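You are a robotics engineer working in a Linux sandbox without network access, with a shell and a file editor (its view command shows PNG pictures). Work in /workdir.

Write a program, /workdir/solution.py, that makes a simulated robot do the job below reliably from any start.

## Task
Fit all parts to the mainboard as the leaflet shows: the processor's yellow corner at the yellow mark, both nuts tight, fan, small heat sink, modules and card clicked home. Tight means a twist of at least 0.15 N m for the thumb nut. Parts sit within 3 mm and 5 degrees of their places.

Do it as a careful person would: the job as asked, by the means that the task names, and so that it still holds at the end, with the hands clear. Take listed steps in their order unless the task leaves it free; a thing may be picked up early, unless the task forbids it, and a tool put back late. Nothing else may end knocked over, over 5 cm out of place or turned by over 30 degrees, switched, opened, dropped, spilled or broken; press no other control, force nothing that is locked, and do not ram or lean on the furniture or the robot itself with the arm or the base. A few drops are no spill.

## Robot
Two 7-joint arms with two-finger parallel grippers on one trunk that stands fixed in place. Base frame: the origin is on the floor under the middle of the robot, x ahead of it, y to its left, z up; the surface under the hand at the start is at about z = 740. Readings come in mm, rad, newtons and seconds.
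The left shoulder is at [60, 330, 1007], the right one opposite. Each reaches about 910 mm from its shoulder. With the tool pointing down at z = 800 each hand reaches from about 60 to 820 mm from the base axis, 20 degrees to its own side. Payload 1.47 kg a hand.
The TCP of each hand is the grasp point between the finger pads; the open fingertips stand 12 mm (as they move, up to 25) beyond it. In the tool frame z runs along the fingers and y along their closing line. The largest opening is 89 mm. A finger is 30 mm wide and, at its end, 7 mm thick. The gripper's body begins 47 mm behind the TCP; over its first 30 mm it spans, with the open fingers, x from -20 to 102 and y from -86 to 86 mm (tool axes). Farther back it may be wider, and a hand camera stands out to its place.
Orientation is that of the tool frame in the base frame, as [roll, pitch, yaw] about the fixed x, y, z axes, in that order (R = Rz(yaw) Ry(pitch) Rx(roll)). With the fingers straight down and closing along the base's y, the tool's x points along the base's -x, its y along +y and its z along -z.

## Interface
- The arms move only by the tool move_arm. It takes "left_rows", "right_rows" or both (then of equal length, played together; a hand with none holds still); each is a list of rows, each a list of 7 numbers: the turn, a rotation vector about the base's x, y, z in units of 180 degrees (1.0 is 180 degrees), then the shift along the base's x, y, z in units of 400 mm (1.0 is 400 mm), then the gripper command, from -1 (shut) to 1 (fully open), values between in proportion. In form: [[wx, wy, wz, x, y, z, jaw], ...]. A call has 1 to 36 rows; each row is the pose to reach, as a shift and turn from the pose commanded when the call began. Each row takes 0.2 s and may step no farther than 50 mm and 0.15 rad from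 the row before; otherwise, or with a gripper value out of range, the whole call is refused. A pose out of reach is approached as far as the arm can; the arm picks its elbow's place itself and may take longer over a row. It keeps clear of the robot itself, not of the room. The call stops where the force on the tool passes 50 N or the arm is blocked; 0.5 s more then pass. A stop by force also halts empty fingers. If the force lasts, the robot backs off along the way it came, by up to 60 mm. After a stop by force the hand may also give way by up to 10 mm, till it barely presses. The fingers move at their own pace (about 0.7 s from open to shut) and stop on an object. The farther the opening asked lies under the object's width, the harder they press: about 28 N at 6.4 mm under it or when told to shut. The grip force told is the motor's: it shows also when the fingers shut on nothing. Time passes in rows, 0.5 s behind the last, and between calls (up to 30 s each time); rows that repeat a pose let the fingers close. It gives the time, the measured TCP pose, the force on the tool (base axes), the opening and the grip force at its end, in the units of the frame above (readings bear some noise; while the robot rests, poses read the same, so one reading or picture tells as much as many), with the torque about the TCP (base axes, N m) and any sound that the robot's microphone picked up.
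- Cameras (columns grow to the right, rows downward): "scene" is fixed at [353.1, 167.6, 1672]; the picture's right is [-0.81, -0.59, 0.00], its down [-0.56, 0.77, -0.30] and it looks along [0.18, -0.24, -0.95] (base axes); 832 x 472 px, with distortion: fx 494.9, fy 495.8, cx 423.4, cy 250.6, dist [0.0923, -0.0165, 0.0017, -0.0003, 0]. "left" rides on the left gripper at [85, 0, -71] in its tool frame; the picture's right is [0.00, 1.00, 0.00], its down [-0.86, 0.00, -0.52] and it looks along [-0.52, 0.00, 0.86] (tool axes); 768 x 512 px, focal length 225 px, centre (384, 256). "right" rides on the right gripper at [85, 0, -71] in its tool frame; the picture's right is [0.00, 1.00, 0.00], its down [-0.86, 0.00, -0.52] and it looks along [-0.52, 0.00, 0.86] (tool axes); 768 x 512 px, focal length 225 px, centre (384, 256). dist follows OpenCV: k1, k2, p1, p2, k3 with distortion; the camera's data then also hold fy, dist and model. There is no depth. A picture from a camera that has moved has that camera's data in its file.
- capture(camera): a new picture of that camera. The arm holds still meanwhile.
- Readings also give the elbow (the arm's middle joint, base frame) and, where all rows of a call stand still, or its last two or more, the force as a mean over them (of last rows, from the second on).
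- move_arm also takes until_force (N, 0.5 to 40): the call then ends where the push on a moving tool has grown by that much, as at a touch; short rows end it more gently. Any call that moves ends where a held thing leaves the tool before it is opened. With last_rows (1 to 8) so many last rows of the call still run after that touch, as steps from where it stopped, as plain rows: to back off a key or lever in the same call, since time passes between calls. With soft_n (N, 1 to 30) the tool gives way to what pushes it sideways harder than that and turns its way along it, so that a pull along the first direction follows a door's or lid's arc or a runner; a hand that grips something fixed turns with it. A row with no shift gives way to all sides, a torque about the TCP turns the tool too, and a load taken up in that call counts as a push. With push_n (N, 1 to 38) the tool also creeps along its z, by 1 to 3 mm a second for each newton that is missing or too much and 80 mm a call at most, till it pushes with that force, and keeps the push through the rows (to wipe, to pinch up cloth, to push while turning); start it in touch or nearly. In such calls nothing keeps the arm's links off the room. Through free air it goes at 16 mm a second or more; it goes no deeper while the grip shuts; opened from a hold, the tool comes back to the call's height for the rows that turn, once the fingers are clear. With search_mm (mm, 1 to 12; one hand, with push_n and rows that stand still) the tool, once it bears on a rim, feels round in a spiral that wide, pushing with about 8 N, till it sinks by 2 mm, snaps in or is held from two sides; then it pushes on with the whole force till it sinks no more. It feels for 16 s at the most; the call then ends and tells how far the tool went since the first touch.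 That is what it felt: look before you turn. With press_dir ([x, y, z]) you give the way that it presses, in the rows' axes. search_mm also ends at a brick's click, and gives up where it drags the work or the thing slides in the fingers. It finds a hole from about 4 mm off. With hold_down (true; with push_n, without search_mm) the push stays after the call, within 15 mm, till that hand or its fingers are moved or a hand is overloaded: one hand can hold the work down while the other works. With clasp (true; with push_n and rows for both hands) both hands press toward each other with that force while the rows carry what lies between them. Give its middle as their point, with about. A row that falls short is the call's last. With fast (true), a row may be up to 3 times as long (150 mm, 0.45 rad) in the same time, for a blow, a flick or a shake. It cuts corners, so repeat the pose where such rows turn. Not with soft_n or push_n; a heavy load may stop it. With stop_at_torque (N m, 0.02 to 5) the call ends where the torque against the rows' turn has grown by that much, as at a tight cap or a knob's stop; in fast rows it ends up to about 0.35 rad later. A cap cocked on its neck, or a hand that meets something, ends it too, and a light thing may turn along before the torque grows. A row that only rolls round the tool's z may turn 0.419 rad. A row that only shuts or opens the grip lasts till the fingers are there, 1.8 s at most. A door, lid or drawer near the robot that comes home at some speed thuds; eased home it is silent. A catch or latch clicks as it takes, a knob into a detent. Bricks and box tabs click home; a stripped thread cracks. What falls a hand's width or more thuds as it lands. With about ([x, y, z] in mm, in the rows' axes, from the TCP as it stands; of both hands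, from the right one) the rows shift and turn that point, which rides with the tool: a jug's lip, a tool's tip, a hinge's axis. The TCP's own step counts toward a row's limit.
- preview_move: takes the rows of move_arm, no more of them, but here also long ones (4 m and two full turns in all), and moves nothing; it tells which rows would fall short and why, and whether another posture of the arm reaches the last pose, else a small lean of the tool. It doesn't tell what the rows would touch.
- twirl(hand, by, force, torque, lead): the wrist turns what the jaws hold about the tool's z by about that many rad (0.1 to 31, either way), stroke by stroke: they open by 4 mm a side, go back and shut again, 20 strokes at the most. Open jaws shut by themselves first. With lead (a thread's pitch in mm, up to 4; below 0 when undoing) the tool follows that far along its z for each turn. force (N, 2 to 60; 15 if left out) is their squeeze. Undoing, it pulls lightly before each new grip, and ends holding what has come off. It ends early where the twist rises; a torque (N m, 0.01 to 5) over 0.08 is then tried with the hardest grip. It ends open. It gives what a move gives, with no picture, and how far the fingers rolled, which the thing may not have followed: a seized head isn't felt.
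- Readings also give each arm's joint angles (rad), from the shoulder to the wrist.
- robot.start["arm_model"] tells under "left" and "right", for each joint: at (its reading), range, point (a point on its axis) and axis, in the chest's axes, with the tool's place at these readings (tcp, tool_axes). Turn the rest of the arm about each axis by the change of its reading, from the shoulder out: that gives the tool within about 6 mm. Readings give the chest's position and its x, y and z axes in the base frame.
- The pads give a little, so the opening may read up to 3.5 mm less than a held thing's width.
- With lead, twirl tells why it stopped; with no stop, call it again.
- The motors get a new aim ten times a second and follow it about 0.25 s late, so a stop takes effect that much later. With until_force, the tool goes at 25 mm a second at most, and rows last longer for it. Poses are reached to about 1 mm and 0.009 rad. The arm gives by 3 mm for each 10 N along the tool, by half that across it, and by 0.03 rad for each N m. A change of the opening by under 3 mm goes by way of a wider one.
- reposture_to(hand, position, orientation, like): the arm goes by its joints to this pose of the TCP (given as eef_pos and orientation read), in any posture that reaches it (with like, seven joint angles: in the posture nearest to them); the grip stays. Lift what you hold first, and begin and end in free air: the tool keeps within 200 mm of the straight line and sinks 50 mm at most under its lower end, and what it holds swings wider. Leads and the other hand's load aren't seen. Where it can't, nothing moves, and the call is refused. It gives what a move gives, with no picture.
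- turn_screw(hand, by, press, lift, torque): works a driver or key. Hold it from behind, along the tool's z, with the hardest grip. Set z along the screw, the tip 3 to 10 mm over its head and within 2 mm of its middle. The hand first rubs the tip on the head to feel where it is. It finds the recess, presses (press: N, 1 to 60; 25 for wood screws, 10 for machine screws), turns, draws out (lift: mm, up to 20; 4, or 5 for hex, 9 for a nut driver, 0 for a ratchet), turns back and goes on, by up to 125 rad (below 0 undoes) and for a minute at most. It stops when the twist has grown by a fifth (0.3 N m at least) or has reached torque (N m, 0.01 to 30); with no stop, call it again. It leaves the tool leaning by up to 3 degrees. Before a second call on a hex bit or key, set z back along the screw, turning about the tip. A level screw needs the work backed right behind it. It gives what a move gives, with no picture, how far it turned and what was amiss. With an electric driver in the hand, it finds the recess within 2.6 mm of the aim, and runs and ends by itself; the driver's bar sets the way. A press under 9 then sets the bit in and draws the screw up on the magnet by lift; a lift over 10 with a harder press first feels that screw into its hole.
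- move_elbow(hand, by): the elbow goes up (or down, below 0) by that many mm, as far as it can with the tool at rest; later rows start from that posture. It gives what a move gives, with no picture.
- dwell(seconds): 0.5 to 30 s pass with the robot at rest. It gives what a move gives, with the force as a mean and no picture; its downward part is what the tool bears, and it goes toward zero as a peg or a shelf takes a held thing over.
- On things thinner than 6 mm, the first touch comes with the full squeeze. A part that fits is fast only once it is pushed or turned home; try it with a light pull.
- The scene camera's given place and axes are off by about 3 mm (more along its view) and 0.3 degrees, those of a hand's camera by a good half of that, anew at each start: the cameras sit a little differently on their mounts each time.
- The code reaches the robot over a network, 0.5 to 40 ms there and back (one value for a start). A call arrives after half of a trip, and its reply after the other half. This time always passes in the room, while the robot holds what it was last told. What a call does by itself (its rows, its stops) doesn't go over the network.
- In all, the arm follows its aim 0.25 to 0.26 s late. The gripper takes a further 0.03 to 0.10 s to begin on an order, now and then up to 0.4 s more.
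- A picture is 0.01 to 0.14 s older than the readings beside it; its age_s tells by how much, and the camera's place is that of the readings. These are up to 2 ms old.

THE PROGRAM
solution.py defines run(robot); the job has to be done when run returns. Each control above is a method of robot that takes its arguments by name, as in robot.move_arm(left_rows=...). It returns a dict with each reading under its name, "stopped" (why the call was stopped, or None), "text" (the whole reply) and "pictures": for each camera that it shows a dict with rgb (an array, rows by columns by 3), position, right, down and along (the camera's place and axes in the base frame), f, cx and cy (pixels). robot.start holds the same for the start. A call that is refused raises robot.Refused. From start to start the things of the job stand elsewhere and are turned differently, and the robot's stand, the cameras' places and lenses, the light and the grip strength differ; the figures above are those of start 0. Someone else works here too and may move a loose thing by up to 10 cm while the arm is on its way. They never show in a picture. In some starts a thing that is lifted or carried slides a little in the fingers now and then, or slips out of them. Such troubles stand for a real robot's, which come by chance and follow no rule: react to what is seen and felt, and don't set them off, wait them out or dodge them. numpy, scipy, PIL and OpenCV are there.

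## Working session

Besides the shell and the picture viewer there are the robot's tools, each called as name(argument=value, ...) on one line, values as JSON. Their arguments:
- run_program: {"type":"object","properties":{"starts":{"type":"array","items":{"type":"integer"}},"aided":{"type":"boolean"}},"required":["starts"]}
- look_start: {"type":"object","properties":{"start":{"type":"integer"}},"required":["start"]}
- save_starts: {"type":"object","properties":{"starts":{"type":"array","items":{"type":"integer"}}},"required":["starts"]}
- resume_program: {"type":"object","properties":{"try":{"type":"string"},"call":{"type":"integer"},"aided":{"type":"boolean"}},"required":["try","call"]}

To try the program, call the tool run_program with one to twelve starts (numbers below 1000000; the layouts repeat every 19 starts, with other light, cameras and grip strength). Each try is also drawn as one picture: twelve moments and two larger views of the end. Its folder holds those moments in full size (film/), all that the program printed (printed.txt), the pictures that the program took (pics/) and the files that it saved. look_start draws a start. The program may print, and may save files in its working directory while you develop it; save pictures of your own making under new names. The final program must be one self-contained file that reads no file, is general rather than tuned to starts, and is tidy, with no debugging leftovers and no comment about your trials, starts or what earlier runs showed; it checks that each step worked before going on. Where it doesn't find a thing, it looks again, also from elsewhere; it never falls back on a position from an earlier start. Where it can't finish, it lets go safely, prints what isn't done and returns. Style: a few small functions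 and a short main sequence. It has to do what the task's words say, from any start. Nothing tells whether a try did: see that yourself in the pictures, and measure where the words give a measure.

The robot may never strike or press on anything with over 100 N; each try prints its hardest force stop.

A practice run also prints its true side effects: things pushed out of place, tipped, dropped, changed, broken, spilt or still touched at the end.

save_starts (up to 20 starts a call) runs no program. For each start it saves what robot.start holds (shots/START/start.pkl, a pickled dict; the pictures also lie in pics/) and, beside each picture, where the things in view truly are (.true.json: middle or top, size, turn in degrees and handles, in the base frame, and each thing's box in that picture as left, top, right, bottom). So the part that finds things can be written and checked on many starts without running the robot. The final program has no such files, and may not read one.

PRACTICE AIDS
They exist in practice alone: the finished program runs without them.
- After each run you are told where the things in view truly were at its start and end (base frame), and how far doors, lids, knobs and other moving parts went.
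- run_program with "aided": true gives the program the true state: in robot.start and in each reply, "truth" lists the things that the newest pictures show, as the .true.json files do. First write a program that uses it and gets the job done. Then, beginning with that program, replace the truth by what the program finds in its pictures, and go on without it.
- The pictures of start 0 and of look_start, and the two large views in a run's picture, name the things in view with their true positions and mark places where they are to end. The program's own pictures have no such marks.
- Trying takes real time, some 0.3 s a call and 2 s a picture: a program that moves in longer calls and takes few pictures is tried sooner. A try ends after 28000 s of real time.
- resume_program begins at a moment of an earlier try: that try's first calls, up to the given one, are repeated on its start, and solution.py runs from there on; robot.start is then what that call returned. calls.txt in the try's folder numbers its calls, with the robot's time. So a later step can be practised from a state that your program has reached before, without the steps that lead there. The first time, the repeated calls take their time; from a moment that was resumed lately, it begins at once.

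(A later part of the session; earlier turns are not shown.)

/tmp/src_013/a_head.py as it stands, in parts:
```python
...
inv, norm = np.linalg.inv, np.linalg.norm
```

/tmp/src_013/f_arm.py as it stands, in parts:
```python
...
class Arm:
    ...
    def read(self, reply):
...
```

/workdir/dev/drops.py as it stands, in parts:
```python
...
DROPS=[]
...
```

```bash
cd /workdir; cat src/g_bench.py src/h_plan.py
```

```text
# ---------------------------------------------------------------- what is where

SURVEYS = [((600, 85, -70), (600, 145, 105)), ((480, 230, 0), (700, 160, 60)), ((450, 60, -110), (680, 60, 120))]
IN_SLOT, IN_HAND, LOOSE_IN_HAND = (1, 1, 0.5, 1, 1, 1), (0.05, 0.05, 5, 0.05, 0.05, 0.05), (2, 2, 3, 2, 2, 2)
SURE = 0.45


class Bench:
    """The two arms, and what is known about the things of the job."""

    def __init__(self, robot):
        self.arms = [Arm(robot, "right"), Arm(robot, "left")]
        self.board, holders, self.parts = kit()
        self.things = [self.board, *holders, *self.parts]
        self.area = None

    def scene(self, *without):
        return [(t.shape, t.frame) for t in self.things if t.known and t not in without]

    def use(self, arm):
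        for other in self.arms:
            if other is not arm:
                other.park()

    def nearest_arm(self, thing):
        return min(self.arms, key=lambda arm: arm.stretch(arm.upright(*thing.frame[:3, 3], 0)))

    def in_seat(self, part):
        errors = abs(np.array([gap(seat, part.frame) for seat in part.alike(self.board.frame @ part.seat)]))
        return (errors < (2.5, 2.5, 8, 6, 6, 6)).all(1).any()

    def judge(self, thing, frame, views, slack=ON_TABLE, reaches=(14, 10, 2.5)):
        """The thing's pose refined from a guess, and how sure the views make it."""
        carried = [t for t in self.things if t.base is thing]
        others = self.scene(thing, *carried) + [(t.shape, frame @ t.place) for t in carried]
        best = fit(thing.shape, frame, views, others, slack, reaches)
        while thing.ribs and slack[0] > thing.ribs:
            beside = [fit(thing.shape, best[0] @ pose(x), views, others, slack, (2.5,)) for x in both([thing.ribs])]
            if max(score for _, score in beside) < best[1] + 0.02:
                break
            best = max(beside, key=lambda found: found[1])
        like = likeness(thing.shape, best[0], views, others)
        note('judge', thing.name, desc(best[0]), 'moved', gap(frame, best[0]).round(1), f'edges {best[1]:.2f} like {like:.2f}')
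        return best[0], best[1] * min(1, like / 0.4)

    def confirm(self, thing, views, slack=ON_TABLE, reaches=(14, 10, 2.5)):
        """Whether the views show the thing about where it was; if so its pose is corrected."""
        frame, sure = self.judge(thing, thing.frame, views, slack, reaches)
        if sure > SURE:
            thing.put(frame, thing.base)
        note('   ', truth_of(thing))
        return sure > SURE

    def see(self, part, views):
        """Whether the views show a part about where it was, on the table or on its base."""
        if part.base is None:
            return self.confirm(part, views)
        return self.confirm(part.base, views) and (self.confirm(part, views, IN_SLOT, (4, 2.5)) or part.fastening == "screw")

    def see_held(self, arm, views, slack):
        """Measures how far the held part has slid in the fingers."""
        part = arm.held
        slack = np.sqrt(np.kron(np.eye(2), np.square(part.frame[:3, :3].T)) @ np.square(slack))
        found = [self.judge(part, raised(part.frame, -slide), views, slack, (6, 2.5)) for slide in (0, 4)]
        frame, sure = found[int(found[1][1] > found[0][1] + 0.05)]
        if sure > SURE:
            part.put(frame, arm)
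        note('   held', truth_of(part))

    def search(self, thing, views, area):
        """Looks for a thing that stands on the table somewhere in an area."""
        group = [(thing.shape, np.eye(4))] + [(t.shape, t.place) for t in self.things if t.base is thing]
        found = [(*self.judge(thing, guess, views), merit)
                 for guess, merit in candidates(group, views, area, thing.period, 3)]
        frame, sure, _ = max(found, key=lambda f: f[1] * f[2])
        if sure > SURE - 0.05:
            thing.put(frame)
        return sure > SURE - 0.05

    def survey(self, wanted):
        """Looks over the whole table, from more and more places, until the things are found."""
        views = []
        for stations in SURVEYS:
            for arm in self.arms:
                self.use(arm)
                new = [arm.look_at(x, y * arm.side, 230, twist) for x, y, twist in stations]
                gain = np.mean([table_gain(view) for view in new], 0).astype(np.float32)
                arm.gain = arm.gain * gain
                for view in new:
                    view.image *= gain
                views += new
            wanted = [thing for thing in wanted if not self.search(thing, views, TABLE_AREA)]
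            if not wanted:
                return
        raise Trouble("not found: " + ", ".join(thing.name for thing in wanted))

    def calibrate(self, arm):
        """Corrects the camera's place on the hand, from the board seen with the hand turned three ways."""
        self.use(arm)
        views = [arm.look_at(*self.board.frame[:2, 3], 130, twist) for twist in (90, 0, -90)]
        frame, mount, others = self.board.frame, arm.mount, self.scene(self.board)
        for reach in (8, 6, 4, 2.5, 2.5):
            edges = [visible_edges(BOARD, frame, view, others) for view in views]
            step, score = settle(
                lambda s: [v.project(moved(frame @ pose(s[0], s[1], 0, s[2]), e[0]), v.camera @ nudge(s[3:]))
                           for v, e in zip(views, edges)], edges, views, (3, 3, 1, 2, 2, 2, 0.2, 0.2, 0.2), reach)
            frame, mount = frame @ pose(step[0], step[1], 0, step[2]), mount @ nudge(step[3:])
            for view in views:
                view.camera = view.hand @ mount
        note('calibrate', arm.name, gap(LENS, mount), f'{score:.2f}', desc(frame))
        if score > 0.55:
            arm.mount = mount
            self.board.put(frame)
        return score > 0.55

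    def get_bearings(self):
        for arm in self.arms:
            arm.roll(arm.side * math.degrees(arm.joints[6]))
        self.survey([thing for thing in self.things if thing.base is None])
        corners = np.vstack([moved(frame, shape.corners) for shape, frame in self.scene()])
        self.area = np.array([corners.min(0), corners.max(0)])[:, :2]
        for arm in self.arms[::-1]:
            if not self.calibrate(arm):
                self.find_again(self.board, arm)
                self.calibrate(arm)

    def find_again(self, thing, arm):
        """Finds a thing that has been moved or dropped, first near where it was."""
        spot = thing.frame[:2, 3]
        views = [arm.look_at(*spot, 190, twist) for twist in (-80, 80)]
        for base, place in [thing.home, (self.board, thing.seat)] if isinstance(thing, Part) else []:
            if base is not None and self.confirm(base, views):
                frame, sure = self.judge(thing, base.frame @ place, views, IN_SLOT, (6, 2.5))
                if sure > SURE:
                    return thing.put(frame, base)
        if not self.search(thing, views, spot + [[-160], [160]]):
            self.survey([thing])


# ---------------------------------------------------------------- choosing grips

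PLAY = 11            # how much wider than a part the fingers open
HANDOVER_COST = 14
ACROSS = {"x": pose(yaw=90), "y": pose(), "z": pose(roll=90)}

Grip = collections.namedtuple("Grip", "cost hand width")      # the hand's pose in the part's frame
Hold = collections.namedtuple("Hold", "cost arm grip frame")  # an arm with a grip on the part at a pose


def cheapest(*choices):
    return min(choices, key=lambda choice: choice[0])


def pinch_grips(block, half_x, width, half_z):
    """Grips that close along the y axis of a block: from all round, at several places and depths."""
    face = np.insert(grid_over(np.array([[-1, -1], [1.01, 1.01]]), 0.05).reshape(-1, 2) * (half_x, half_z), 1, 0, 1)
    full = min(1, 15 / max(half_x, half_z)) * min(1, 9 / min(half_x, half_z))
    for angle in range(0, 360, 10):
        x, _, z = (face @ pose(pitch=angle)[:3, :3]).T
        for aside in np.linspace(-1, 1, 9) * (x.max() + 11):
            under = z[abs(x - aside) < 15]
            for depth in (1.5, 2.5, 5, 7.5, 10, 13, 18):
                share = min(1, (under < under.min() + depth).sum() / len(face) / full)
                hand = block @ pose(pitch=angle) @ pose(aside, 0, under.min() + depth - fingertip(width))
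                yield Grip(1.5 * (1 - share) + 12 / depth + abs(aside) / 8, hand, width)


@functools.cache
def grips(shape, pinches):
    """All grips in which the fingers touch the part only where they should."""
    found = []
    for rank, (axes, middle, halves) in enumerate(pinches):
        for axis in axes:
            half_x, half_y, half_z = abs(np.array(halves) @ ACROSS[axis][:3, :3])
            found += [Grip(cost + 2.5 * rank, hand @ pose(yaw=flip), width)
                      for cost, hand, width in pinch_grips(pose(*middle) @ ACROSS[axis], half_x, 2 * half_y, half_z)
                      if clearance(hand_shape(round(width + 2)), hand, [(shape, np.eye(4))]) > 0 for flip in (0, 180)]
    return found


def crowding(bench, hand, width, play, *without):
    """How little room the hand has at a pose, open and shut; infinite if none."""
    wide, shut = hand_shape(round(width + play)), hand_shape(round(width))
    room = moved(hand, shut.corners)[:, 2].min() + 0.5 - TABLE_Z
    for shape in (wide, shut):
        room = min(room, clearance(shape, hand, bench.scene(*without))) if room >= 0 else room
    x, y, height = moved(raised(hand, -TABLE_Z), wide.corners).T
    (_, right), (far, left) = bench.area
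    beyond = max(0, *(x - far - 10 - height / 2), *(np.maximum(right - y, y - left)[height < 100] - 25))
    return max(0, 2 - room) + beyond / 4 if room >= 0 else math.inf


def holds(bench, part, frame, play):
    """For each arm and grip on the part at a pose: the least it may cost, and a function for the Hold itself."""
    frames, choices = part.alike(frame), grips(part.shape, part.pinches)
    hands = np.array(frames)[:, None] @ np.array([grip.hand for grip in choices])
    costs = np.where(tilt_of(hands) < 55, tilt_of(hands) / 10, np.inf) + [grip.cost for grip in choices]
    costs = np.hstack([costs + arm.strain(hands) for arm in bench.arms])

    @functools.cache
    def hold(number):
        arm, grip = bench.arms[number // len(choices)], choices[number % len(choices)]
        best = Hold(math.inf, arm, grip, frame)
        for turn in np.argsort(costs[:, number]):
            if costs[turn, number] < best.cost:
                cost = costs[turn, number] + crowding(bench, frames[turn] @ grip.hand, grip.width, play, part)
                best = cheapest(best, Hold(cost, arm, grip, frames[turn]))
        return best
    return costs.min(0), hold


def handover(part, givers, takers, limit):
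    """The cheapest pair of Holds, one for each arm, that can be on the part together."""
    costs = np.array([[a.cost + b.cost + HANDOVER_COST if a.arm is not b.arm else np.inf for b in takers] for a in givers])
    best = limit, None, None
    for number in np.argsort(costs, axis=None)[:60000]:
        giver, taker, cost = givers[number // len(takers)], takers[number % len(takers)], costs.flat[number]
        scene = [(hand_shape(round(giver.grip.width + 4)), giver.grip.hand)]
        for turn in part.alike(np.eye(4)) if cost < best[0] else ():
            hand = turn @ taker.grip.hand
            room = clearance(hand_shape(round(taker.grip.width + PLAY - 2)), hand, scene)
            if room > 0.5:
                turned = taker._replace(grip=taker.grip._replace(hand=hand), frame=taker.frame @ inv(turn))
                best = cheapest(best, (cost + max(0, 3 - room), giver, turned))
    return best


def plan(bench, part):
    """The Holds for picking the part up and for fitting it; their arms differ if it has to change hands."""
    picks, pick_hold = holds(bench, part, part.frame, PLAY)
    fits, fit_hold = holds(bench, part, raised(bench.board.frame @ part.seat, part.release + 0.5), PLAY - 4)
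    best = 80, None, None
    for number in np.argsort(picks + fits):
        if picks[number] + fits[number] < best[0] and pick_hold(number).cost + fits[number] < best[0]:
            best = cheapest(best, (pick_hold(number).cost + fit_hold(number).cost, pick_hold(number), fit_hold(number)))
    if best[0] > picks.min() + fits.min() + HANDOVER_COST:
        givers, takers = ([hold(n) for n in np.argsort(costs)[:4000] if hold(n).cost < best[0]]
                          for costs, hold in ((picks, pick_hold), (fits, fit_hold)))
        best = cheapest(best, handover(part, givers, takers, best[0]))
    if best[1] is None:
        raise Trouble(f"the hands cannot bring the {part.name} to its place")
    note('plan', part.name, f'{best[0]:.1f}', *(told(h) for h in best[1:]))
    return best[1:]
```

```bash
cd /workdir; cat src/i_job.py dev/trace.py dev/slippy.py dev/res.sh
```

```text
# ---------------------------------------------------------------- carrying

HOVER = 45
MEETING = (490, 0)


def behind(hand, distance):
    return hand @ pose(z=-distance)


def take(arm, part, grip):
    """Moves the open fingers onto the part and shuts them; returns whether they have it."""
    hand = part.frame @ grip.hand
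    arm.go(behind(hand, 25))
    if arm.go(hand, step=4, until_force=5) and norm(gap(arm.frame, hand)) < 5:
        if norm((hand - arm.frame)[:3, 3]) > 1:
            arm.shift(*(hand - arm.frame)[:3, 3])
        error = gap(arm.frame, hand)
        arm.jaws(0)
        if -3.5 < arm.width - grip.width < 2.5 and arm.width > grip.width / 2:
            part.put(arm.frame @ nudge(error * (1, 0, 1, 0, 1, 0)) @ inv(grip.hand), arm)
            arm.held, arm.span = part, grip.width
            return True
    let_go(arm, grip.width + PLAY)
    return False


def let_go(arm, opening, distance=HOVER):
    arm.unload()
    arm.jaws(opening)
    arm.go(behind(arm.aim, min(distance, 30)), step=10)
    arm.go(behind(arm.aim, max(0, distance - 30)))


def pick(bench, part):
    """Finds the part, grips it and draws it straight up; returns the Hold that it is to be fitted with."""
    for _ in range(5):
        first, last = plan(bench, part)
        arm = first.arm
        part.put(first.frame, part.base)
        bench.use(arm)
        arm.opening = first.grip.width + PLAY
        arm.travel(behind(part.frame @ first.grip.hand, HOVER))
        if not bench.see(part, [arm.look()]):
            bench.find_again(part, arm)
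        elif norm(gap(first.frame, part.frame)) < 8:
            if not take(arm, part, first.grip):
                raise Lost(f"the fingers missed the {part.name}")
            arm.go(raised(arm.aim, 20), step=5)
            return last
    raise Trouble(f"the {part.name} cannot be made out")


def meeting_pose(hands):
    """A pose of the part above the table that suits both arms, given each arm's hand in the part's frame."""
    (right, first), (left, second) = sorted(hands, key=lambda pair: pair[0].side)
    level = nudge(np.r_[0, 0, 0, Rotation.align_vectors([[0, 1, 0]], [first[:3, 2] - second[:3, 2]])[0].as_rotvec(True)])
    corners = np.vstack([moved(hand, hand_shape(20).corners) for hand in (first, second)])
    choices = []
    for pitch, roll, yaw in itertools.product(range(0, 360, 15), (-20, 0, 20), (-30, 0, 30)):
        frame = pose(*MEETING, 0, yaw, 0, roll) @ pose(pitch=pitch) @ level
        frame = raised(frame, TRAVEL_Z - moved(frame, corners)[:, 2].min())
        choices.append((sum(arm.strain(frame @ hand) + (tilt_of(frame @ hand) / 45) ** 2 for arm, hand in hands), frame))
    return cheapest(*choices)[1]


def hand_over(bench, giver, taker, grip):
    """Passes the held part from one hand to the other."""
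    part = giver.held
    giver.travel(meeting_pose([(giver, inv(part.place)), (taker, grip.hand)]) @ inv(part.place))
    taker.opening = grip.width + PLAY
    taker.travel(behind(part.frame @ grip.hand, 130))
    for _ in range(3):
        taker.go(behind(part.frame @ grip.hand, 35))
        bench.see_held(giver, [giver.look(), taker.look()], LOOSE_IN_HAND)
        if take(taker, part, grip):
            giver.held = None
            let_go(giver, giver.span + PLAY, 130)
            return giver.park()
    taker.go(behind(taker.aim, 90))
    raise Trouble(f"the {part.name} does not change hands")


def set_down(arm, hand):
    """Lowers what the arm holds until it bears, and lets go of it."""
    arm.travel(raised(hand, 30))
    arm.go(raised(hand, -30), step=3, until_force=3)
    arm.release()
    let_go(arm, arm.span + PLAY)


# ---------------------------------------------------------------- fitting

def line_up(bench, arm, goal, height, slack):
    """Holds the part over its goal on the board, and measures board and part afresh."""
    for _ in range(4):
        expected = bench.board.frame @ goal @ inv(arm.held.place)
        arm.travel(raised(expected, height))
        view = arm.look()
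        bench.see_held(arm, [view], slack)
        if not bench.confirm(bench.board, [view]):
            bench.find_again(bench.board, arm)
        elif norm(gap(expected, bench.board.frame @ goal @ inv(arm.held.place))) < 8:
            return
    raise Trouble("the mainboard cannot be made out")


def press(arm, goal, limit):
    """Pushes the held part down in line with its goal, until it clicks, resists or strays."""
    for _ in range(25):
        error = (goal - arm.held.frame)[:3, 3]
        note('      rel', (-error).round(1))
        if arm.clicked or arm.force[2] > limit or norm(error[:2]) > 2.5 or error[2] > 9:
            return
        arm.shift(*(0.5 * error[:2] + 0.06 * arm.force[:2]), -1.2)


def coax(arm, goal):
    """Helps a part that bears on a rim into its opening: along a slot, or else round in a spiral."""
    arm.unload(5)
    if arm.held.slotted:
        arm.follow([pose(*goal[:3, 0] * along) @ arm.aim for along in (1.2, 2.4, 0, -1.2, -2.4, 0)])
    else:
        arm.follow([arm.aim] * 2, push_n=max(arm.held.push, 8), search_mm=4, press_dir=[0, 0, -1])
        arm.aim = arm.frame


def insert(arm, goal):
    """Lowers the held part to its goal; returns whether it is in its opening."""
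    part, arm.clicked = arm.held, False
    arm.go(raised(goal, part.entry + 2 - part.release) @ inv(part.place), step=5, until_force=4)
    arm.go(raised(goal, -1) @ inv(part.place), step=1.5, until_force=3)
    for attempt in range(3):
        if part.fastening != "press":
            press(arm, goal, part.push)
        error = (part.frame - goal)[:3, 3]
        note('RESULT insert', part.name, error.round(1), arm.clicked)
        if arm.clicked or part.fastening != "click" and error[2] < 1.5 or norm(error[:2]) > 4 or attempt == 2:
            break
        coax(arm, goal)
    return arm.clicked or error[2] < 1.5 and norm(error[:2]) < 2.5


def place(bench, arm, goal, slack):
    """Sets the held part into its place on the board and lets go of it; returns whether it clicked."""
    part = arm.held
    line_up(bench, arm, goal, 75, slack)
    for _ in range(6):
        line_up(bench, arm, goal, part.entry + 10, slack)
        if insert(arm, bench.board.frame @ goal):
            arm.release().put(bench.board.frame @ raised(goal, -part.release - 0.5), bench.board)
            let_go(arm, arm.span + PLAY - 4)
            return arm.clicked
        arm.unload()
        arm.go(raised(arm.aim, 25), step=5)
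        slack = LOOSE_IN_HAND
    raise Trouble(f"the {part.name} does not go in")


def carry(bench, part):
    """Takes a part from where it is to its place; returns whether it clicked home."""
    hold, slack = pick(bench, part), IN_HAND
    arm, goal = part.base, inv(bench.board.frame) @ hold.frame
    if arm is not hold.arm:
        hand_over(bench, arm, hold.arm, hold.grip)
        slack = LOOSE_IN_HAND
    return place(bench, hold.arm, goal, slack)


def press_down(bench, part):
    """Presses on the top of a part with the shut fingers; returns whether it is home."""
    arm = bench.nearest_arm(part)
    bench.use(arm)
    top = bench.board.frame @ part.seat @ pose(0, 3.5 * part.slotted, part.shape.high[2])
    hand = cheapest(*((arm.strain(hand), hand) for hand in (top @ pose(yaw=turn) @ DOWN for turn in (0, 180))))[1]
    hand = arm.within_reach(behind(hand, fingertip(0)))
    arm.opening, arm.clicked = 0, False
    arm.travel(raised(hand, 20))
    arm.go(raised(hand, -2), step=1.5, until_force=3)
    for _ in range(20):
        if arm.force[2] < part.push and not arm.clicked and (arm.frame - hand)[2, 3] > -4:
            arm.shift(0, 0, -1.2)
    proud = (arm.frame - hand)[2, 3]
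    note('RESULT press_down', part.name, arm.clicked, round(proud, 1))
    arm.unload()
    arm.go(raised(hand, HOVER), step=10)
    return arm.clicked or part.fastening == "press" and abs(proud) < 2


def install(bench, part):
    """Brings a part home, again and again if need be."""
    for _ in range(8):
        note('=====', part.name)
        try:
            if not bench.in_seat(part) and carry(bench, part):
                return
            if part.fastening in ("rest", "screw") or press_down(bench, part):
                return
            raise Lost(f"the {part.name} is not home")
        except Lost as lost:
            note('RESULT lost', lost)
            bench.find_again(part, bench.nearest_arm(part))
    raise Trouble(f"the {part.name} keeps getting lost")


# ---------------------------------------------------------------- nuts

KNOB = 21.6


def twist_tight(arm):
    """Twists on in short steps; returns whether the nut resists well over the twist asked for."""
    firm = 0
    for _ in range(12):
        firm += not arm.roll(12, stop_at_torque=0.3) or arm.torque[2] > 0.19
        note('      torque', arm.torque)
        if firm == 3:
            break
    return firm == 3


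def screw(bench, nut, strokes):
    """Turns a nut down by so many strokes at most; returns whether it is tight."""
    note('=====', 'screw', nut.name)
    arm = bench.nearest_arm(nut)
    first, last = TWIST_RANGE[::-arm.side]

    def around_nut():
        return arm.upright(*moved(bench.board.frame @ nut.seat, (0, 0, 23.8 + fingertip(KNOB))), first)

    bench.use(arm)
    arm.opening = KNOB + PLAY
    arm.travel(raised(around_nut(), HOVER))
    if not bench.confirm(bench.board, [arm.look()]):
        bench.find_again(bench.board, arm)
        arm.travel(raised(around_nut(), HOVER))
    resists = tight = False
    for _ in range(strokes):
        if not arm.go(around_nut(), step=4, until_force=6):
            break
        arm.jaws(0)
        if abs(arm.width - KNOB) > 2.5:
            break
        tight = resists and twist_tight(arm)
        resists = not (resists or arm.roll(abs(last - first), stop_at_torque=0.15))
        arm.jaws(KNOB + PLAY)
        if tight:
            break
        arm.roll(arm.side * (arm.twist(arm.aim) - first))
    let_go(arm, KNOB + PLAY)
    note('RESULT screw', nut.name, tight)
    return tight


def tighten(bench, nuts):
    """Runs both nuts down, then tightens them in turn."""
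    screw(bench, nuts[0], 6)
    for nut in nuts[::-1] + nuts[1:]:
        if not screw(bench, nut, 14) and not screw(bench, nut, 6):
            raise Trouble(f"the {nut.name} does not come tight")


# ---------------------------------------------------------------- the job

def run(robot):
    bench = Bench(robot)
    _T['bench'] = bench
    nuts = [part for part in bench.parts if part.fastening == "screw"]
    to_do = list(bench.parts)
    try:
        bench.get_bearings()
        for part in bench.parts:
            install(bench, part)
            if part is nuts[-1]:
                tighten(bench, nuts)
            to_do.remove(part)
    except (Trouble, robot.Refused) as trouble:
        print(f"Stopped, because {trouble}. Not done:", ", ".join(part.name for part in to_do))
        note('RESULT stopped', trouble)
    for arm in bench.arms:
        arm.park()


import pickle as _pk, re
np.set_printoptions(precision=2, suppress=True, linewidth=200)
_T = {'n': 0, 'calls': 0, 'truth': None, 't': 0}
_LOG = open('log.txt', 'a', buffering=1)
def note(*a): print(' ', *a, file=_LOG)
def trace(a, frames, options):
    import sys
    f = sys._getframe(2)
    while f.f_code.co_name in ('go', 'travel', 'follow', 'jaws', 'shift'): f = f.f_back
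    e = a.frame[:3, 3] - frames[-1][:3, 3]
    note(f"#{_T['calls']} {_T['t']:.0f}s {a.name[0]} {f.f_code.co_name} n{len(frames)} {options or ''} at {a.frame[:3,3].round(1)} e {e.round(1)} {gap(frames[-1], a.frame)[3:].round(1)} f {a.force.round(1)} w {a.width} q7 {_T[a.name][6]:.2f} tw {a.twist(a.frame):.0f} st {a.stretch(a.frame):.0f}", _T['heard'] or '', a.stopped[:60])
    if (norm(e) > 4 or norm(gap(frames[-1], a.frame)[3:]) > 3) and not options and len(frames) <= 36 or _T.get('verbose'):
        note('      joints', np.array(a.joints), 'text', ' | '.join(l for l in _T['text'].split('\n') if not re.match(r'(left|right|chest)[_ ]|time', l))[:500])
def desc(T): return f"{T[:3,3].round(1)} yaw {yaw_of(T):.1f} tilt {gap(pose(*T[:3,3],yaw_of(T)),T)[3:5].round(1)}"
_read0 = Arm.read
def _read(s, rep):
    _T['t'] = rep['time']; _T['text'] = rep.get('text', ''); _T[s.name] = rep[s.name + '_joint angles']; _T['heard'] = rep.get('heard'); _T['calls'] += rep is not s.robot.start
    _read0(s, rep)
Arm.read = _read
def _look(s):
    s.read(s.robot.dwell(seconds=0.5)); s.check_hold()
    cap = s.robot.capture(camera=s.name); p = cap['pictures'][s.name]; _T['calls'] += 1; _T['n'] += 1
    v = View(p, s); v.id = _T['n']; v.truth = cap.get('truth')
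    _T['truth'] = cap.get('truth')
    _pk.dump(dict(jpg=cv2.imencode('.png', p['rgb'])[1], f=p['f'], cx=p['cx'], cy=p['cy'], frame=s.frame, mount=s.mount, gain=s.gain, width=s.width, name=s.name, truth=cap.get('truth'), call=_T['calls'], things=[(t.name, t.frame if t.known else None, getattr(t.base, 'name', None)) for t in _T['bench'].things] if 'bench' in _T else None), open(f"v{_T['n']:03d}.pkl", 'wb'))
    note(f"#{_T['calls']} look v{_T['n']:03d}")
    return v
Arm.look = _look

def truth_of(thing):
    th = _T['truth']
    if not th: return ''
    th = th['things'] if isinstance(th, dict) else th
    key = thing.name.replace('first ', '').replace('second ', '')
    c = [t for t in th if t['name'] == key or t['name'] == 'processor ' + key]
    if not c: return 'unseen'
    mid = moved(thing.frame, (thing.shape.low + thing.shape.high) / 2)
    t = min(c, key=lambda t: norm(mid - t['centre']))
    return f"truth-est {(np.array(t['centre']) - mid).round(1)} yaw {t.get('yaw')} tilt {t.get('tilt')}"

def told(h):
    hand = h.frame @ h.grip.hand; tip = (h.grip.hand @ pose(z=fingertip(h.grip.width)))[:3, 3]
    return f"[{h.arm.name[0]} {h.cost:.1f} w{h.grip.width:.0f} tip {tip.round(1)} tilt {tilt_of(hand):.0f} st {h.arm.stretch(hand):.0f} tw {h.arm.twist(hand):.0f}]"


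STARTS = {492.9: 0, 415.4: 1, 445.6: 2, 425.7: 3, 405.1: 4, 410.9: 5, 428.2: 6, 422.2: 7, 414.0: 8, 422.0: 9, 448.7: 10, 488.5: 11, 436.7: 12, 429.2: 13, 412.0: 14, 461.3: 15, 540.6: 16, 500.9: 17, 441.1: 18}
def which_start(robot):
    x, y, z = robot.start['left_eef_pos']
    return min(STARTS.items(), key=lambda kv: abs(kv[0] - x) + (kv[1] in (7, 9)) * (abs(z - {7: 1032.9, 9: 1018.5}.get(kv[1], z)) > 5))[1]

class Slippy:
    """Practice only: lets a carried part fall in a long move."""
    def __init__(s, robot, seed):
        s.robot, s.armed, s.rng = robot, False, np.random.default_rng(seed)
    def __getattr__(s, n): return getattr(s.robot, n)
    def move_arm(s, **kw):
        key = 'left_rows' if 'left_rows' in kw else 'right_rows'; rows = kw[key]
        arm = [a for a in _T['bench'].arms if key.startswith(a.name)][0]
        if s.armed and arm.held and len(rows) >= 6 and len(kw) == 1 and norm(rows[-1][3:5]) > 0.15:
            s.armed = False
            k = int(s.rng.integers(0, len(rows) - 3)); n = min(len(rows), k + 6)
            rows = [r[:6] + [min(1, (arm.span + 25) / 44.5 - 1)] if i >= k else r for i, r in enumerate(rows[:n])]
            note('RESULT induced', arm.held.name, k, len(kw[key]))
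            s.robot.move_arm(**{key: rows}); _T['calls'] += 1
            rep = dict(s.robot.move_arm(**{key: [[0] * 6 + [-1]]}))
            rep['stopped'] = 'the held thing left the tool'
            return rep
        return s.robot.move_arm(**kw)
#!/bin/bash
# usage: res.sh RUN [starts]
r=$1; shift
for d in $(ls -dv /workdir/runs/${r}_start*); do s=${d##*start}; if [ $# -gt 0 ] && [[ ! " $* " =~ " $s " ]]; then continue; fi
echo -n "[$s] "; grep -h 'RESULT' $d/log.txt | sed -E 's/ *RESULT //; s/first /1/; s/second /2/; s/thumb nut/nut/; s/ heat sink//; s/memory module/mem/; s/ module//; s/processor/cpu/; s/clock //; s/video //' | python3 -c "
import sys,re
o=[]
for l in sys.stdin:
    l=l.strip(); m=re.match(r'insert (\S+) \[(.*)\] (\w+)',l)
    if m:
        e=[float(x) for x in m[2].split()]; ok=m[3]=='True' or (m[1] in('cpu','large','1nut','2nut','cell') and e[2]<1.5 and abs(e[0])+abs(e[1])<3)
        if not ok: o.append(f'{m[1]}({e[0]:.1f},{e[1]:.1f},{e[2]:.1f})')
        else: o.append(m[1][:2])
    elif l.startswith('screw'): o.append('T' if 'True' in l else 't')
    elif l.startswith('press_down'): o.append('pd'+l.split()[-2][0]+l.split()[-1])
    else: o.append('<'+l[:60]+'>')
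print(' '.join(o))"; done
```

```bash
cd /workdir; cat dev/dtest.py dev/drun.sh dev/drops.py dev/off.py; cat /tmp/p2.py; ls runs; ls /tmp/dt | head -5; df -h /workdir /tmp
```

```text
exec(open('/workdir/dev/drops.py').read())
os.makedirs('/tmp/dt',exist_ok=True)
try: GOOD=pickle.load(open('/workdir/dev/droppose.pkl','rb'))
except: GOOD={}
LYING=(3,3,3,6,6,6)
def wire(v,shape,frame,c,size=200):
    r=np.ptp(shape.corners)*0.6+8
    im=crop(v,pose(*c),Shape([box(0,0,r,r,-1,1,RED)]),size,2,0.8)
    px=v.project(moved(pose(*c),Shape([box(0,0,r,r,-1,1,RED)]).corners)); lo=np.clip(px.min(0)-2,0,[767,511]); hi=np.clip(px.max(0)+2,0,[767,511]); s=size/max(max(hi-lo),20)
    pts=visible_edges(shape,frame,v,[])[0]
    for q in (v.project(moved(frame,pts))-lo)*s: cv2.circle(im,tuple(int(round(a)) for a in q),0,(0,255,255),-1)
    q=((v.project(moved(frame,[[0,0,shape.middle[2]],[0,0,shape.high[2]+6]]))-lo)*s).astype(int); cv2.line(im,tuple(q[0].tolist()),tuple(q[1].tolist()),(255,0,255),1)
    return im
def case(k,est):
    r=DROPS[k]; part=KIT[r['name']]; sh=part.shape; vs=[V(12,r['st'],i) for i in range(r['first'],r['last']+1)]
    scene=scene_of(vs[0],part.name)+[(KIT[DROPS[j]['name']].shape,f) for j,f in {**est,**GOOD}.items() if j<k and DROPS[j]['st']==r['st']]
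    return r,sh,vs,scene,np.array(r['truth']['centre'])
if __name__=='__main__':
  est={}
  for k in (range(int(sys.argv[1]),int(sys.argv[2])) if len(sys.argv)==3 else map(int,sys.argv[1].split(','))):
    if k>=len(DROPS) or not DROPS[k]['truth']: continue
    r,sh,vs,scene,c=case(k,est); t=time.time()
    ws=[Witness(v,scene,sh) for v in vs]; t1=time.time()
    ab=np.array([r['a'],r['b']]); area=np.array([ab.min(0)-130,ab.max(0)+130]); area[0,0]=max(area[0,0],385)
    g=tumbled(sh,ws[:3],area); t2=time.time()
    d=[norm(moved(f,sh.middle)-c) for f,m in g]
    out=f"{k} {r['name'][-12:]:12s} tilt {r['truth']['tilt']:3d} glob "+' '.join(f'{m:.2f}/{e:.0f}' for (f,m),e in zip(g,d))
    g=tumbled(sh,ws[3:],c[:2]+[[-40],[40]]); t3=time.time()
    res=[]
    for f,m in g[:3]:
        f2,s=fit(sh,f,vs[3:],scene,LYING,(4,2.5,2.5)); res.append((m,s,f,f2))
    out+=' | '+' '.join(f'{m:.2f},{s:.2f}/{norm(moved(f,sh.middle)-c):.1f}>{norm(moved(f2,sh.middle)-c):.1f} t{np.degrees(np.arccos(f2[2,2])):.0f}' for m,s,f,f2 in res)
    print(out,f' {t1-t:.0f} {t2-t1:.0f} {t3-t2:.0f}s',flush=True)
    est[k]=res[0][3]
    im=np.hstack([wire(v,sh,est[k],c) for v in vs[3:]]); cv2.putText(im,str(k),(2,12),0,0.5,(255,255,255)); Image.fromarray(im).save(f'/tmp/dt/{k}.png'); pickle.dump(est[k],open(f'/tmp/dt/{k}.pkl','wb'))
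#!/bin/bash
export OMP_NUM_THREADS=1; cd /workdir
python3 dev/dtest.py 0 40 > /tmp/o1.txt 2>&1 & python3 dev/dtest.py 40 80 > /tmp/o2.txt 2>&1; wait; cat /tmp/o1.txt /tmp/o2.txt | sed -E 's/  [0-9]+ [0-9]+ [0-9]+s//'
exec(open('/workdir/dev/off.py').read())
import json,re,os
DROPS=[]
for d in sorted(glob.glob('/workdir/runs/012_start*'),key=lambda d:int(d.split('start')[1])):
    st=int(d.split('start')[1])
    for l in open(d+'/log.txt'):
        if 'DROP' in l:
            r=json.loads(l.split('DROP')[1]); r['st']=st; DROPS.append(r)
import sys,glob,pickle,time,types; sys.path.insert(0,'/workdir/dev')
for _f in sorted(glob.glob('/workdir/src/[a-z]_*.py')): exec(compile(open(_f).read(),_f,'exec'))
from PIL import Image
from geo import tile,gam
np.set_printoptions(precision=2,suppress=True,linewidth=190)
def note(*a): print(' ',*a)
def desc(T): return f"{T[:3,3].round(1)} yaw {yaw_of(T):.1f} tilt {gap(pose(*T[:3,3],yaw_of(T)),T)[3:5].round(1)}"
def loadv(f,gain=None,mount=None):
    d=pickle.load(open(f,'rb')); p=dict(rgb=cv2.imdecode(d['jpg'],1),f=d['f'],cx=d['cx'],cy=d['cy'])
    a=types.SimpleNamespace(frame=d['frame'],mount=d['mount'] if mount is None else mount,gain=d['gain'] if gain is None else gain,width=d['width'],name=d['name'])
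    v=View(p,a); v.d=d; v.arm=a; v.truth=d['truth']; return v
LAY=pickle.load(open('/workdir/dev/layouts.pkl','rb'))
def true_pose(start,name,k=0,z=740):
    c,y=LAY[start%19][name][k]; return pose(c[0],c[1],z,y)
def overlay(shape,frame,v,others=(),size=400,pad=14):
    pts,ac,ch,_=visible_edges(shape,frame,v,list(others))
    px=v.project(moved(frame,shape.corners)); lo=np.clip(px.min(0)-pad,0,[767,511]); hi=np.clip(px.max(0)+pad,0,[767,511])
    s=size/max(max(hi-lo),20); M=np.array([[s,0,-lo[0]*s],[0,s,-lo[1]*s]])
    im=gam(np.clip(cv2.warpAffine(v.image,M,(size,size),flags=cv2.INTER_CUBIC),0,255),0.7)
    if len(pts):
        p=v.project(moved(frame,pts)); o_,s_=edge_peaks(edge_evidence(v,p,ac,ch,2.5),2.5); off,good=o_[:,4],s_[:,4]>0
        for q,o,g in zip((p-lo)*s,off,good): cv2.circle(im,tuple(int(round(a)) for a in q),1,(0,255,255) if g and abs(o)<1 else (255,0,255),-1)
    return im
def shot(v,s=1,g=0.8): return cv2.resize(gam(np.clip(v.image,0,255),g),None,fx=s,fy=s,interpolation=cv2.INTER_AREA)
CAL2={'right':np.array([1.082,-0.719,-0.312,0.016,-0.034,0.063]),'left':np.array([0.76,0.16,-0.346,0.072,-0.007,-0.008])}
def load2(pat,run='/workdir/runs/003_start2/'):
    out=[]
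    for f in sorted(glob.glob(run+pat)):
        rep,cap=pickle.load(open(f,'rb')); (n,p),=cap['pictures'].items()
        T=pose(*rep[n+'_eef_pos'],*np.degrees(rep[n+'_orientation'])[::-1])
        a=types.SimpleNamespace(frame=T,mount=LENS@pose(roll=-0.07)@nudge(CAL2[n]),gain=np.array([1.02,1.04,1.08]),width=rep[n+'_gripper_width'],name=n)
        v=View(p,a); v.name=f.split('/')[-1]; v.truth=cap.get('truth'); out.append(v)
    return out
B2=pose(564.87,-24.99,740,-95.31); PH2=pose(465.29,-194.93,740,-94.92); CH2=pose(509.6,141.1,740,-90.44)
KIT={t.name:t for t in (lambda k:[k[0],*k[1],*k[2]])(kit())}
def V(run,st,i): return loadv(f'/workdir/runs/{run:03d}_start{st}/v{i:03d}.pkl')
def known(v): return {n:f for n,f,b in v.d['things'] if f is not None}
def scene_of(v,*wo): return [(KIT[n].shape,f) for n,f in known(v).items() if n not in wo]
def tru(v,name):
    th=v.truth['things'] if isinstance(v.truth,dict) else v.truth
    return [t for t in th if name in t['name']]
def crop(v,frame,shape,size=400,pad=14,g=0.7):
    px=v.project(moved(frame,shape.corners)); lo=np.clip(px.min(0)-pad,0,[767,511]); hi=np.clip(px.max(0)+pad,0,[767,511])
    s=size/max(max(hi-lo),20); M=np.array([[s,0,-lo[0]*s],[0,s,-lo[1]*s]])
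    return gam(np.clip(cv2.warpAffine(v.image,M,(size,size),flags=cv2.INTER_CUBIC),0,255),g)
def told(h):
    hand = h.frame @ h.grip.hand; tip = (h.grip.hand @ pose(z=fingertip(h.grip.width)))[:3, 3]
    return f"[{h.arm.name[0]} {h.cost:.1f} w{h.grip.width:.0f} tip {tip.round(1)} tilt {tilt_of(hand):.0f} st {h.arm.stretch(hand):.0f} tw {h.arm.twist(hand):.0f}]"
def fake(st):
    s=pickle.load(open(f'/workdir/shots/{st}/start.pkl','rb')); b=Bench(types.SimpleNamespace(start=s))
    for t in b.things:
        if t.base is None:
            n={'fan':'processor fan'}.get(t.name,t.name)
            if n in LAY[st]: t.put(true_pose(st,n))
            elif n=='parts holder':
                c,y=LAY[st]['processor'][0]; t.put(pose(c[0],c[1],740,y)@pose(24,44))
            else:
                c,y=LAY[st]['video card'][0]; t.put(pose(c[0],c[1],740,y)@pose(0,37.3,0,-90))
    c=np.vstack([moved(f,s.corners) for s,f in b.scene()]); b.area=np.array([c.min(0),c.max(0)])[:,:2]; return b
exec(open('/workdir/dev/off.py').read())
for st in map(int,sys.argv[1:]):
    b=fake(st); print('start',st)
    for p in b.parts:
        t=time.time()
        try: plan(b,p)
        except Trouble as e: print(e)
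        if time.time()-t>2: print(f'      {time.time()-t:.1f}s', len(grips(p.shape,p.pinches)))
        p.put(b.board.frame@p.seat,b.board)
002_start2
003_start2
004_start2
005_start2
006_start2
007_start2
007_start21
007_start40
007_start59
008_start2
009_start0
009_start1
009_start10
009_start11
009_start13
009_start15
009_start17
009_start3
009_start4
009_start6
009_start8
009_start9
010_start0
010_start1
010_start10
010_start13
010_start16
010_start17
010_start2
010_start3
010_start4
010_start6
010_start8
010_start9
011_start16
012_start0
012_start1
012_start10
012_start12
012_start13
012_start2
012_start3
012_start4
012_start5
012_start6
012_start7
012_start9
013_start100
013_start101
013_start102
013_start103
013_start104
013_start105
013_start106
013_start107
013_start108
013_start109
013_start110
013_start112
014_start107
0.pkl
0.png
1.pkl
1.png
10.pkl
Filesystem      Size  Used Avail Use% Mounted on
/dev/vda        252G  4.3G   77G   6% /
/dev/vda        252G  4.3G   77G   6% /
```

```bash
cd /workdir; bash dev/res.sh 013; bash dev/res.sh 010; for d in runs/013_start* runs/010_start* runs/009_start*; do grep -H -B1 'RESULT lost' $d/log.txt | grep -v '^--' | cut -c1-190 | sed 's/runs.//; s/.log.txt//' ; done | head -60
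```

```text
[100] <lost the cpu slipped out of the fingers> <stopped not found: cpu>
[101] cp pdF-0.0 <lost the large slipped out of the fingers> la 1n 2n t t t <stopped the 2nut does not come tight>
[102] cp pdF-0.1 la 1n 2n t t t <stopped the 2nut does not come tight>
[103] <lost the cpu slipped out of the fingers> pdF3.9 <lost the cpu is not home> pdF3.8 <lost the cpu is not home> <stopped not found: cpu>
[104] cp pdF-0.0 la 1n 2n t T T T fa sm fl ce ca 1m 2m
[105] <lost the cpu slipped out of the fingers> cp pdF-0.0 la 1n 2n t T T T fa sm fl ce ca 1m 2m
[106] cp pdF-0.2 large(1.0,0.3,13.5) la 1n 2n t T T T fan(1.8,-1.9,5.4) fa sm fl ce ca 1m 2m
[107] cp pdF-0.2 la 1n 2n t T T T fan(0.4,0.5,4.1) fa <lost the fingers missed the small> sm fl cell(-6.7,-21.6,66.0) cell(-4.2,-21.6,65.7) cell(-3.2,-19.8,55.6) cell(-0.9,-22.3,66.8) cell(-0.8,-21.0,61.9) cell(-1.6,-18.5,54.4) <stopped the cell does not go in>
[108] cp pdF-0.3 la 1n 2n t T T T fa sm fl <lost the cell slipped out of the fingers> ce ca 1m 2m
[109] cp pdF-0.1 la 1n 2n t T T T fa sm fl cell(-12.6,-29.0,70.0) cell(-9.2,-29.3,76.1) cell(-7.1,-29.6,72.2) cell(-4.7,-28.7,70.1) cell(-1.3,-29.2,63.4) cell(-0.6,-31.0,68.5) <stopped the cell does not go in>
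[110] cp pdF-0.1 <lost the large slipped out of the fingers> <stopped not found: large>
[112] cp pdF-0.1 la 1n 2nut(-0.4,0.5,4.0) 2n t T T T fa sm fl ce ca 1m 2m
[0] cp pdc-0.6 la 1n <lost the 2nut slipped out of the fingers> <stopped row 1 steps farther than a row can; nothing moved>
[1] cp pdc-0.5 la 1n 2n t T T T fan(-0.5,2.8,-0.0) fan(-0.3,2.6,1.1) fa sm fl <lost the cell slipped out of the fingers> <stopped the right arm was stopped on its way>
[2] cp pdc-0.4 la <unconfirmed large> 1n 2n t T T T fa sm fl ce ca 1m 2m
[3] <lost the cpu slipped out of the fingers> <stopped the right arm was stopped on its way>
[4] cp pdc-0.4 la 1n 2n t T T T fan(-1.3,2.6,-1.4) fa sm fl ce ca 1m 2m
[6] cp pdc-0.7 la 1n 2n t T T T fa <lost the small slipped out of the fingers> <lost the fingers missed the small> small(-0.0,0.2,-0.6) small(-0.1,0.2,-0.6) small(0.2,-0.1,-0.6) small(0.2,0.2,-0.4) small(0.4,0.2,-0.8) small(0.4,0.3,-0.4) <stopped the small does not go in>
[8] cp pdc-0.4 la 1n 2n t T T T fa sm fl ce ca 1m 2m
[9] cp pdc-0.5 la <unconfirmed large> 1n 2n t T T T fan(-1.3,2.2,-0.6) fan(0.5,-0.6,4.2) fan(-1.5,2.9,-0.6) fan(-2.9,0.8,4.1) fan(-1.3,2.5,0.8) fan(-1.3,2.9,-0.6) <stopped the fan does not go in>
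[10] cp pdc-0.7 la 1n 2n t T T T fa sm fl cell(1.6,2.4,9.6) ce ca 1m 2m
[13] cp pdc-0.8 la <unconfirmed large> 1n 2n t T T T fa small(-1.6,0.4,-1.1) small(-0.9,0.5,-0.8) small(-1.4,0.4,-1.1) small(-1.3,0.4,-1.1) small(-1.0,0.3,-0.9) small(-1.2,0.5,-1.0) <stopped the small does not go in>
[16] <stopped row 1 steps farther than a row can; nothing moved>
[17] <stopped row 1 steps farther than a row can; nothing moved>
013_start100-  #51 132s r check_hold n1  at [559.8 -64.  864.2] e [ 0.7 -3.3  1.7] [-0.1  0.3 -0. ] f [-0.4  0.1 -0. ] w 50.1 q7 0.93 tw 35 st 502  
013_start100:  RESULT lost the processor slipped out of the fingers
013_start101-  #77 175s r check_hold n1  at [ 642.  -140.4  867.5] e [ 0.8 -3.3 -0.2] [-0.1 -0.1  0.3] f [ 0.3 -0.   0.2] w 62.6 q7 -0.92 tw -47 st 546  
013_start101:  RESULT lost the large heat sink slipped out of the fingers
013_start103-  #53 139s l check_hold n1  at [679.2  80.  814.4] e [-0.1  0.1 -0.1] [-0.  -0.1  0. ] f [ 0.  -0.2  0.1] w 50.1 q7 -0.06 tw 20 st 595  
013_start103:  RESULT lost the processor slipped out of the fingers
013_start103-  #74 173s l press_down n5  at [679.5  78.9 835.8] e [-0.3  0.1 -0.3] [-0.1 -0.1  0.2] f [ 0.1  0.1 -0.1] w 0.1 q7 -1.56 tw -70 st 598  
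013_start103:  RESULT lost the processor is not home
013_start103-  #98 208s l press_down n5  at [678.3  78.7 835.6] e [-1.5 -0.4 -0.5] [ 0.1  0.3 -0.2] f [-0.7 -0.9 -0.7] w 0.1 q7 -1.57 tw -70 st 595  
013_start103:  RESULT lost the processor is not home
013_start105-  #47 126s r check_hold n1  at [504.8 -94.4 801. ] e [0. 0. 0.] [ 0. -0.  0.] f [-0.2  0.1 -0.2] w 50.3 q7 0.41 tw 22 st 432  
013_start105:  RESULT lost the processor slipped out of the fingers
013_start107-  #380 622s l let_go n2  at [728.9  27.7 819.5] e [0.9 0.6 0.9] [0.  0.  0.1] f [ 0.9 -0.1  0.2] w 37.1 q7 -0.09 tw -23 st 620  
013_start107:  RESULT lost the fingers missed the small heat sink
013_start108-  #372 628s r check_hold n1  at [ 551.4 -193.   804.6] e [-0.8  0.5  0.3] [-0. -0. -0.] f [-0.2  0.2  0.1] w 12.8 q7 -1.70 tw -82 st 436  
013_start108:  RESULT lost the clock cell slipped out of the fingers
013_start110-  #92 213s r check_hold n1  at [571.6 -37.8 872.5] e [ 0.1 -0.1  0.1] [-0.1 -0.   0. ] f [-0.  -0.1 -0.1] w 62.3 q7 -1.12 tw -64 st 525  
013_start110:  RESULT lost the large heat sink slipped out of the fingers
010_start0-  #122 222s r line_up n12  at [440.8 -20.1 898.6] e [1.9 0.2 1.1] [ 0.2 -0.3  0.1] f [0.1 0.6 0.1] w 0.0 q7 -0.53 tw -0 st 438 thud stopped in row 12 (right hand): th
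010_start0:  RESULT lost the second thumb nut slipped out of the fingers
010_start1-  #607 787s r pick n5  at [ 491.7 -191.8  802.9] e [ 0.5 -0.1  0.6] [ 0.   0.2 -0.1] f [-0.3  0.1  0.2] w 0.1 q7 -1.08 tw -51 st 379  
010_start1:  RESULT lost the clock cell slipped out of the fingers
010_start3-  #42 108s r pick n5  at [ 482.3 -233.   800.9] e [ 0.1  0.2 -0.3] [-0.  0.  0.] f [ 0.9  0.6 -0.7] w 0.0 q7 1.16 tw 36 st 360  
010_start3:  RESULT lost the processor slipped out of the fingers
010_start6-  #357 551s l line_up n10  at [598.7  31.9 883.3] e [28.9 -3.5 17.9] [-1.3  0.   2.7] f [-0.2  0.   1. ] w 0.0 q7 1.03 tw 30 st 479 thud stopped in row 9 (left hand):
010_start6:  RESULT lost the small heat sink slipped out of the fingers
010_start6-  #440 713s l let_go n6  at [711.6  22.1 818.9] e [-0.4  1.4  0.7] [ 0.1 -0.3  6.1] f [ 0.1  0.7 -0.7] w 36.4 q7 -0.46 tw -17 st 588  
010_start6:  RESULT lost the fingers missed the small heat sinkgrep: runs/009_start0/log.txt: No such file or directory
grep: runs/009_start1/log.txt: No such file or directory
grep: runs/009_start10/log.txt: No such file or directory
grep: runs/009_start11/log.txt: No such file or directory
grep: runs/009_start13/log.txt: No such file or directory
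grep: runs/009_start15/log.txt: No such file or directory
grep: runs/009_start17/log.txt: No such file or directory
grep: runs/009_start3/log.txt: No such file or directory
grep: runs/009_start4/log.txt: No such file or directory
grep: runs/009_start6/log.txt: No such file or directory
grep: runs/009_start8/log.txt: No such file or directory
grep: runs/009_start9/log.txt: No such file or directory
```

```bash
cd /workdir; cat > /tmp/q1.py <<'E'
exec(open('/workdir/dev/drops.py').read())
print(DROPS[0])
import collections
D=collections.defaultdict(list)
for k,r in enumerate(DROPS):
    if not r['truth']: print(k,r['name'],'no truth'); continue
    c=np.array(r['truth']['centre']); a,b=np.array(r['a']),np.array(r['b'])
    t=np.clip((c[:2]-a)@(b-a)/max((b-a)@(b-a),1e-6),0,1)
    D[r['name'].replace('first ','').replace('second ','')].append(f"{k}:d{norm(c[:2]-a-t*(b-a)):.0f},z{c[2]-740:.0f},t{r['truth']['tilt']}")
for n,l in D.items(): print(n,' '.join(l))
E
python3 /tmp/q1.py
```

```text
{'name': 'clock cell', 'a': [491.99900383948665, -192.26708652253032], 'b': [597.0666518677874, 46.459559140842046], 'first': 12, 'last': 17, 'truth': {'name': 'clock cell', 'centre': [579.0, -21.0, 762.0], 'size': [20.0, 3.0, 20.0], 'yaw': -1.0, 'tilt': 90, 'foot_top_z': [760.0, 763.0]}, 'st': 1}
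clock cell 0:d11,z22,t90 21:d0,z18,t45 39:d108,z2,t90 47:d5,z18,t27 50:d9,z30,t74 62:d0,z25,t19 72:d10,z2,t90
memory module 1:d6,z23,t149 8:d5,z29,t117 11:d36,z9,t109 17:d110,z3,t90 20:d61,z3,t90 28:d27,z19,t109 32:d5,z24,t13 34:d48,z15,t82 42:d1,z18,t85 49:d1,z17,t56 54:d0,z24,t2 55:d1,z24,t4 65:d0,z24,t1 66:d21,z13,t91 71:d62,z6,t101 78:d1,z26,t90
small heat sink 2:d2,z9,t0 18:d1,z9,t0 29:d73,z13,t90 38:d0,z9,t0 52:d104,z9,t180 67:d6,z13,t159 74:d17,z13,t90
fan 3:d11,z15,t19 15:d13,z7,t0 25:d7,z7,t0 31:d1,z34,t0 40:d2,z25,t0 64:d1,z34,t1 77:d3,z33,t17
processor 4:d4,z10,t16 12:d1,z8,t13 27:d1,z21,t0 37:d2,z6,t10 43:d33,z6,t172 58:d32,z27,t177 69:d3,z21,t0 75:d6,z21,t8
large heat sink 5:d1,z15,t0 14:d1,z15,t0 22:d1,z15,t0 44:d0,z15,t0 59:d12,z15,t0 61:d3,z15,t0 73:d2,z15,t0
video card 6:d7,z17,t58 30:d15,z20,t63 46:d90,z24,t122 53:d44,z16,t118 79:d2,z37,t3
thumb nut 7:d37,z10,t90 10:d22,z18,t90 13:d53,z18,t170 19:d0,z24,t0 23:d4,z32,t22 24:d1,z24,t0 33:d75,z9,t77 36:d9,z18,t90 45:d1,z16,t0 48:d13,z18,t90 51:d66,z10,t90 56:d38,z10,t90 60:d90,z9,t77 63:d39,z16,t180 76:d31,z18,t90
flash module 9:d5,z3,t90 16:d1,z19,t0 26:d40,z31,t95 35:d16,z17,t108 41:d34,z3,t90 57:d75,z8,t103 68:d22,z3,t90 70:d3,z19,t0
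```

```bash
cd /workdir; export OMP_NUM_THREADS=1; (python3 dev/dtest.py 0,21,39,47,50,62,72 > /tmp/o1.txt 2>&1 &  python3 dev/dtest.py 5,14,22,44,59,61,73 > /tmp/o2.txt 2>&1; wait; cat /tmp/o1.txt /tmp/o2.txt); python3 - <<'E'
from PIL import Image
import numpy as np
for n,ks in (('cell',(0,21,39,47,50,62,72)),('sink',(5,14,22,44,59,61,73))):
    ims=[np.array(Image.open(f'/tmp/dt/{k}.png')) for k in ks]; ims.append(ims[0]*0)
    Image.fromarray(np.vstack([np.hstack(ims[i:i+2]) for i in range(0,8,2)])).save(f'/tmp/m_{n}.png')
E
```

```text
0 clock cell   tilt  90 glob 0.10/1 0.10/1 0.10/0 0.10/0 | 0.02,0.21/5.6>4.1 t107 0.02,0.35/3.3>2.2 t67 0.02,0.23/6.0>5.2 t70  7 5 5s
21 clock cell   tilt  45 glob 0.05/6 0.05/5 0.04/7 0.04/10 | 0.02,0.32/45.6>45.7 t133 0.02,0.19/46.0>46.6 t142 0.02,0.49/45.9>45.0 t37  7 5 5s
39 clock cell   tilt  90 glob 0.56/344 0.56/344 0.56/343 0.56/345 | 0.04,0.27/8.5>8.5 t114 0.04,0.35/8.6>9.4 t112 0.04,0.35/8.6>7.6 t116  6 4 4s
47 clock cell   tilt  27 glob 0.17/25 0.17/25 0.16/26 0.16/25 | 0.03,0.43/46.2>44.4 t98 0.03,0.37/46.2>44.6 t98 0.03,0.40/46.2>44.5 t99  6 5 5s
50 clock cell   tilt  74 glob 0.06/235 0.06/235 0.06/234 0.06/234 | 0.01,0.48/1.0>1.6 t79 0.01,0.58/2.1>3.2 t77 0.01,0.54/2.2>2.5 t100  7 5 5s
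62 clock cell   tilt  19 glob 0.15/131 0.14/131 0.14/129 0.14/129 | 0.01,0.70/56.2>56.0 t83 0.00,0.82/50.4>49.2 t83 0.00,0.47/32.8>32.6 t82  7 5 5s
72 clock cell   tilt  90 glob 0.18/3 0.18/2 0.18/3 0.18/3 | 0.05,0.00/7.0>7.0 t128 0.05,0.00/7.3>7.3 t124 0.05,0.00/7.0>7.0 t127  7 4 4s
5 ge heat sink tilt   0 glob 0.03/4 0.03/4 0.02/26 0.02/10 | 0.03,0.82/2.6>2.8 t1 0.03,0.81/2.3>2.8 t1 0.02,0.74/3.2>2.8 t1  6 5 4s
14 ge heat sink tilt   0 glob 0.06/3 0.06/3 0.06/3 0.05/2 | 0.04,0.81/1.8>2.5 t0 0.04,0.83/3.4>2.5 t0 0.04,0.48/7.0>3.8 t13  7 4 4s
22 ge heat sink tilt   0 glob 0.11/127 0.11/128 0.10/127 0.10/124 | 0.05,0.42/2.5>4.3 t179 0.05,0.47/1.8>2.5 t5 0.05,0.30/6.0>5.6 t169  7 4 4s
44 ge heat sink tilt   0 glob 0.10/124 0.09/123 0.09/123 0.08/120 | 0.05,0.86/0.7>2.8 t0 0.05,0.86/0.9>2.8 t0 0.03,0.43/5.9>6.7 t10  6 4 4s
59 ge heat sink tilt   0 glob 0.06/16 0.05/17 0.05/18 0.04/3 | 0.05,0.74/2.0>3.1 t0 0.04,0.46/8.8>8.9 t8 0.03,0.21/17.2>17.3 t172  6 4 4s
61 ge heat sink tilt   0 glob 0.09/141 0.09/129 0.09/149 0.08/165 | 0.04,0.71/1.4>2.9 t1 0.03,0.73/2.7>2.8 t1 0.02,0.37/9.1>7.9 t12  7 4 4s
73 ge heat sink tilt   0 glob 0.10/194 0.10/195 0.09/194 0.09/194 | 0.02,0.30/4.4>4.6 t6 0.01,0.41/4.4>5.3 t1 0.00,0.64/3.3>3.0 t1  7 4 4s
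```

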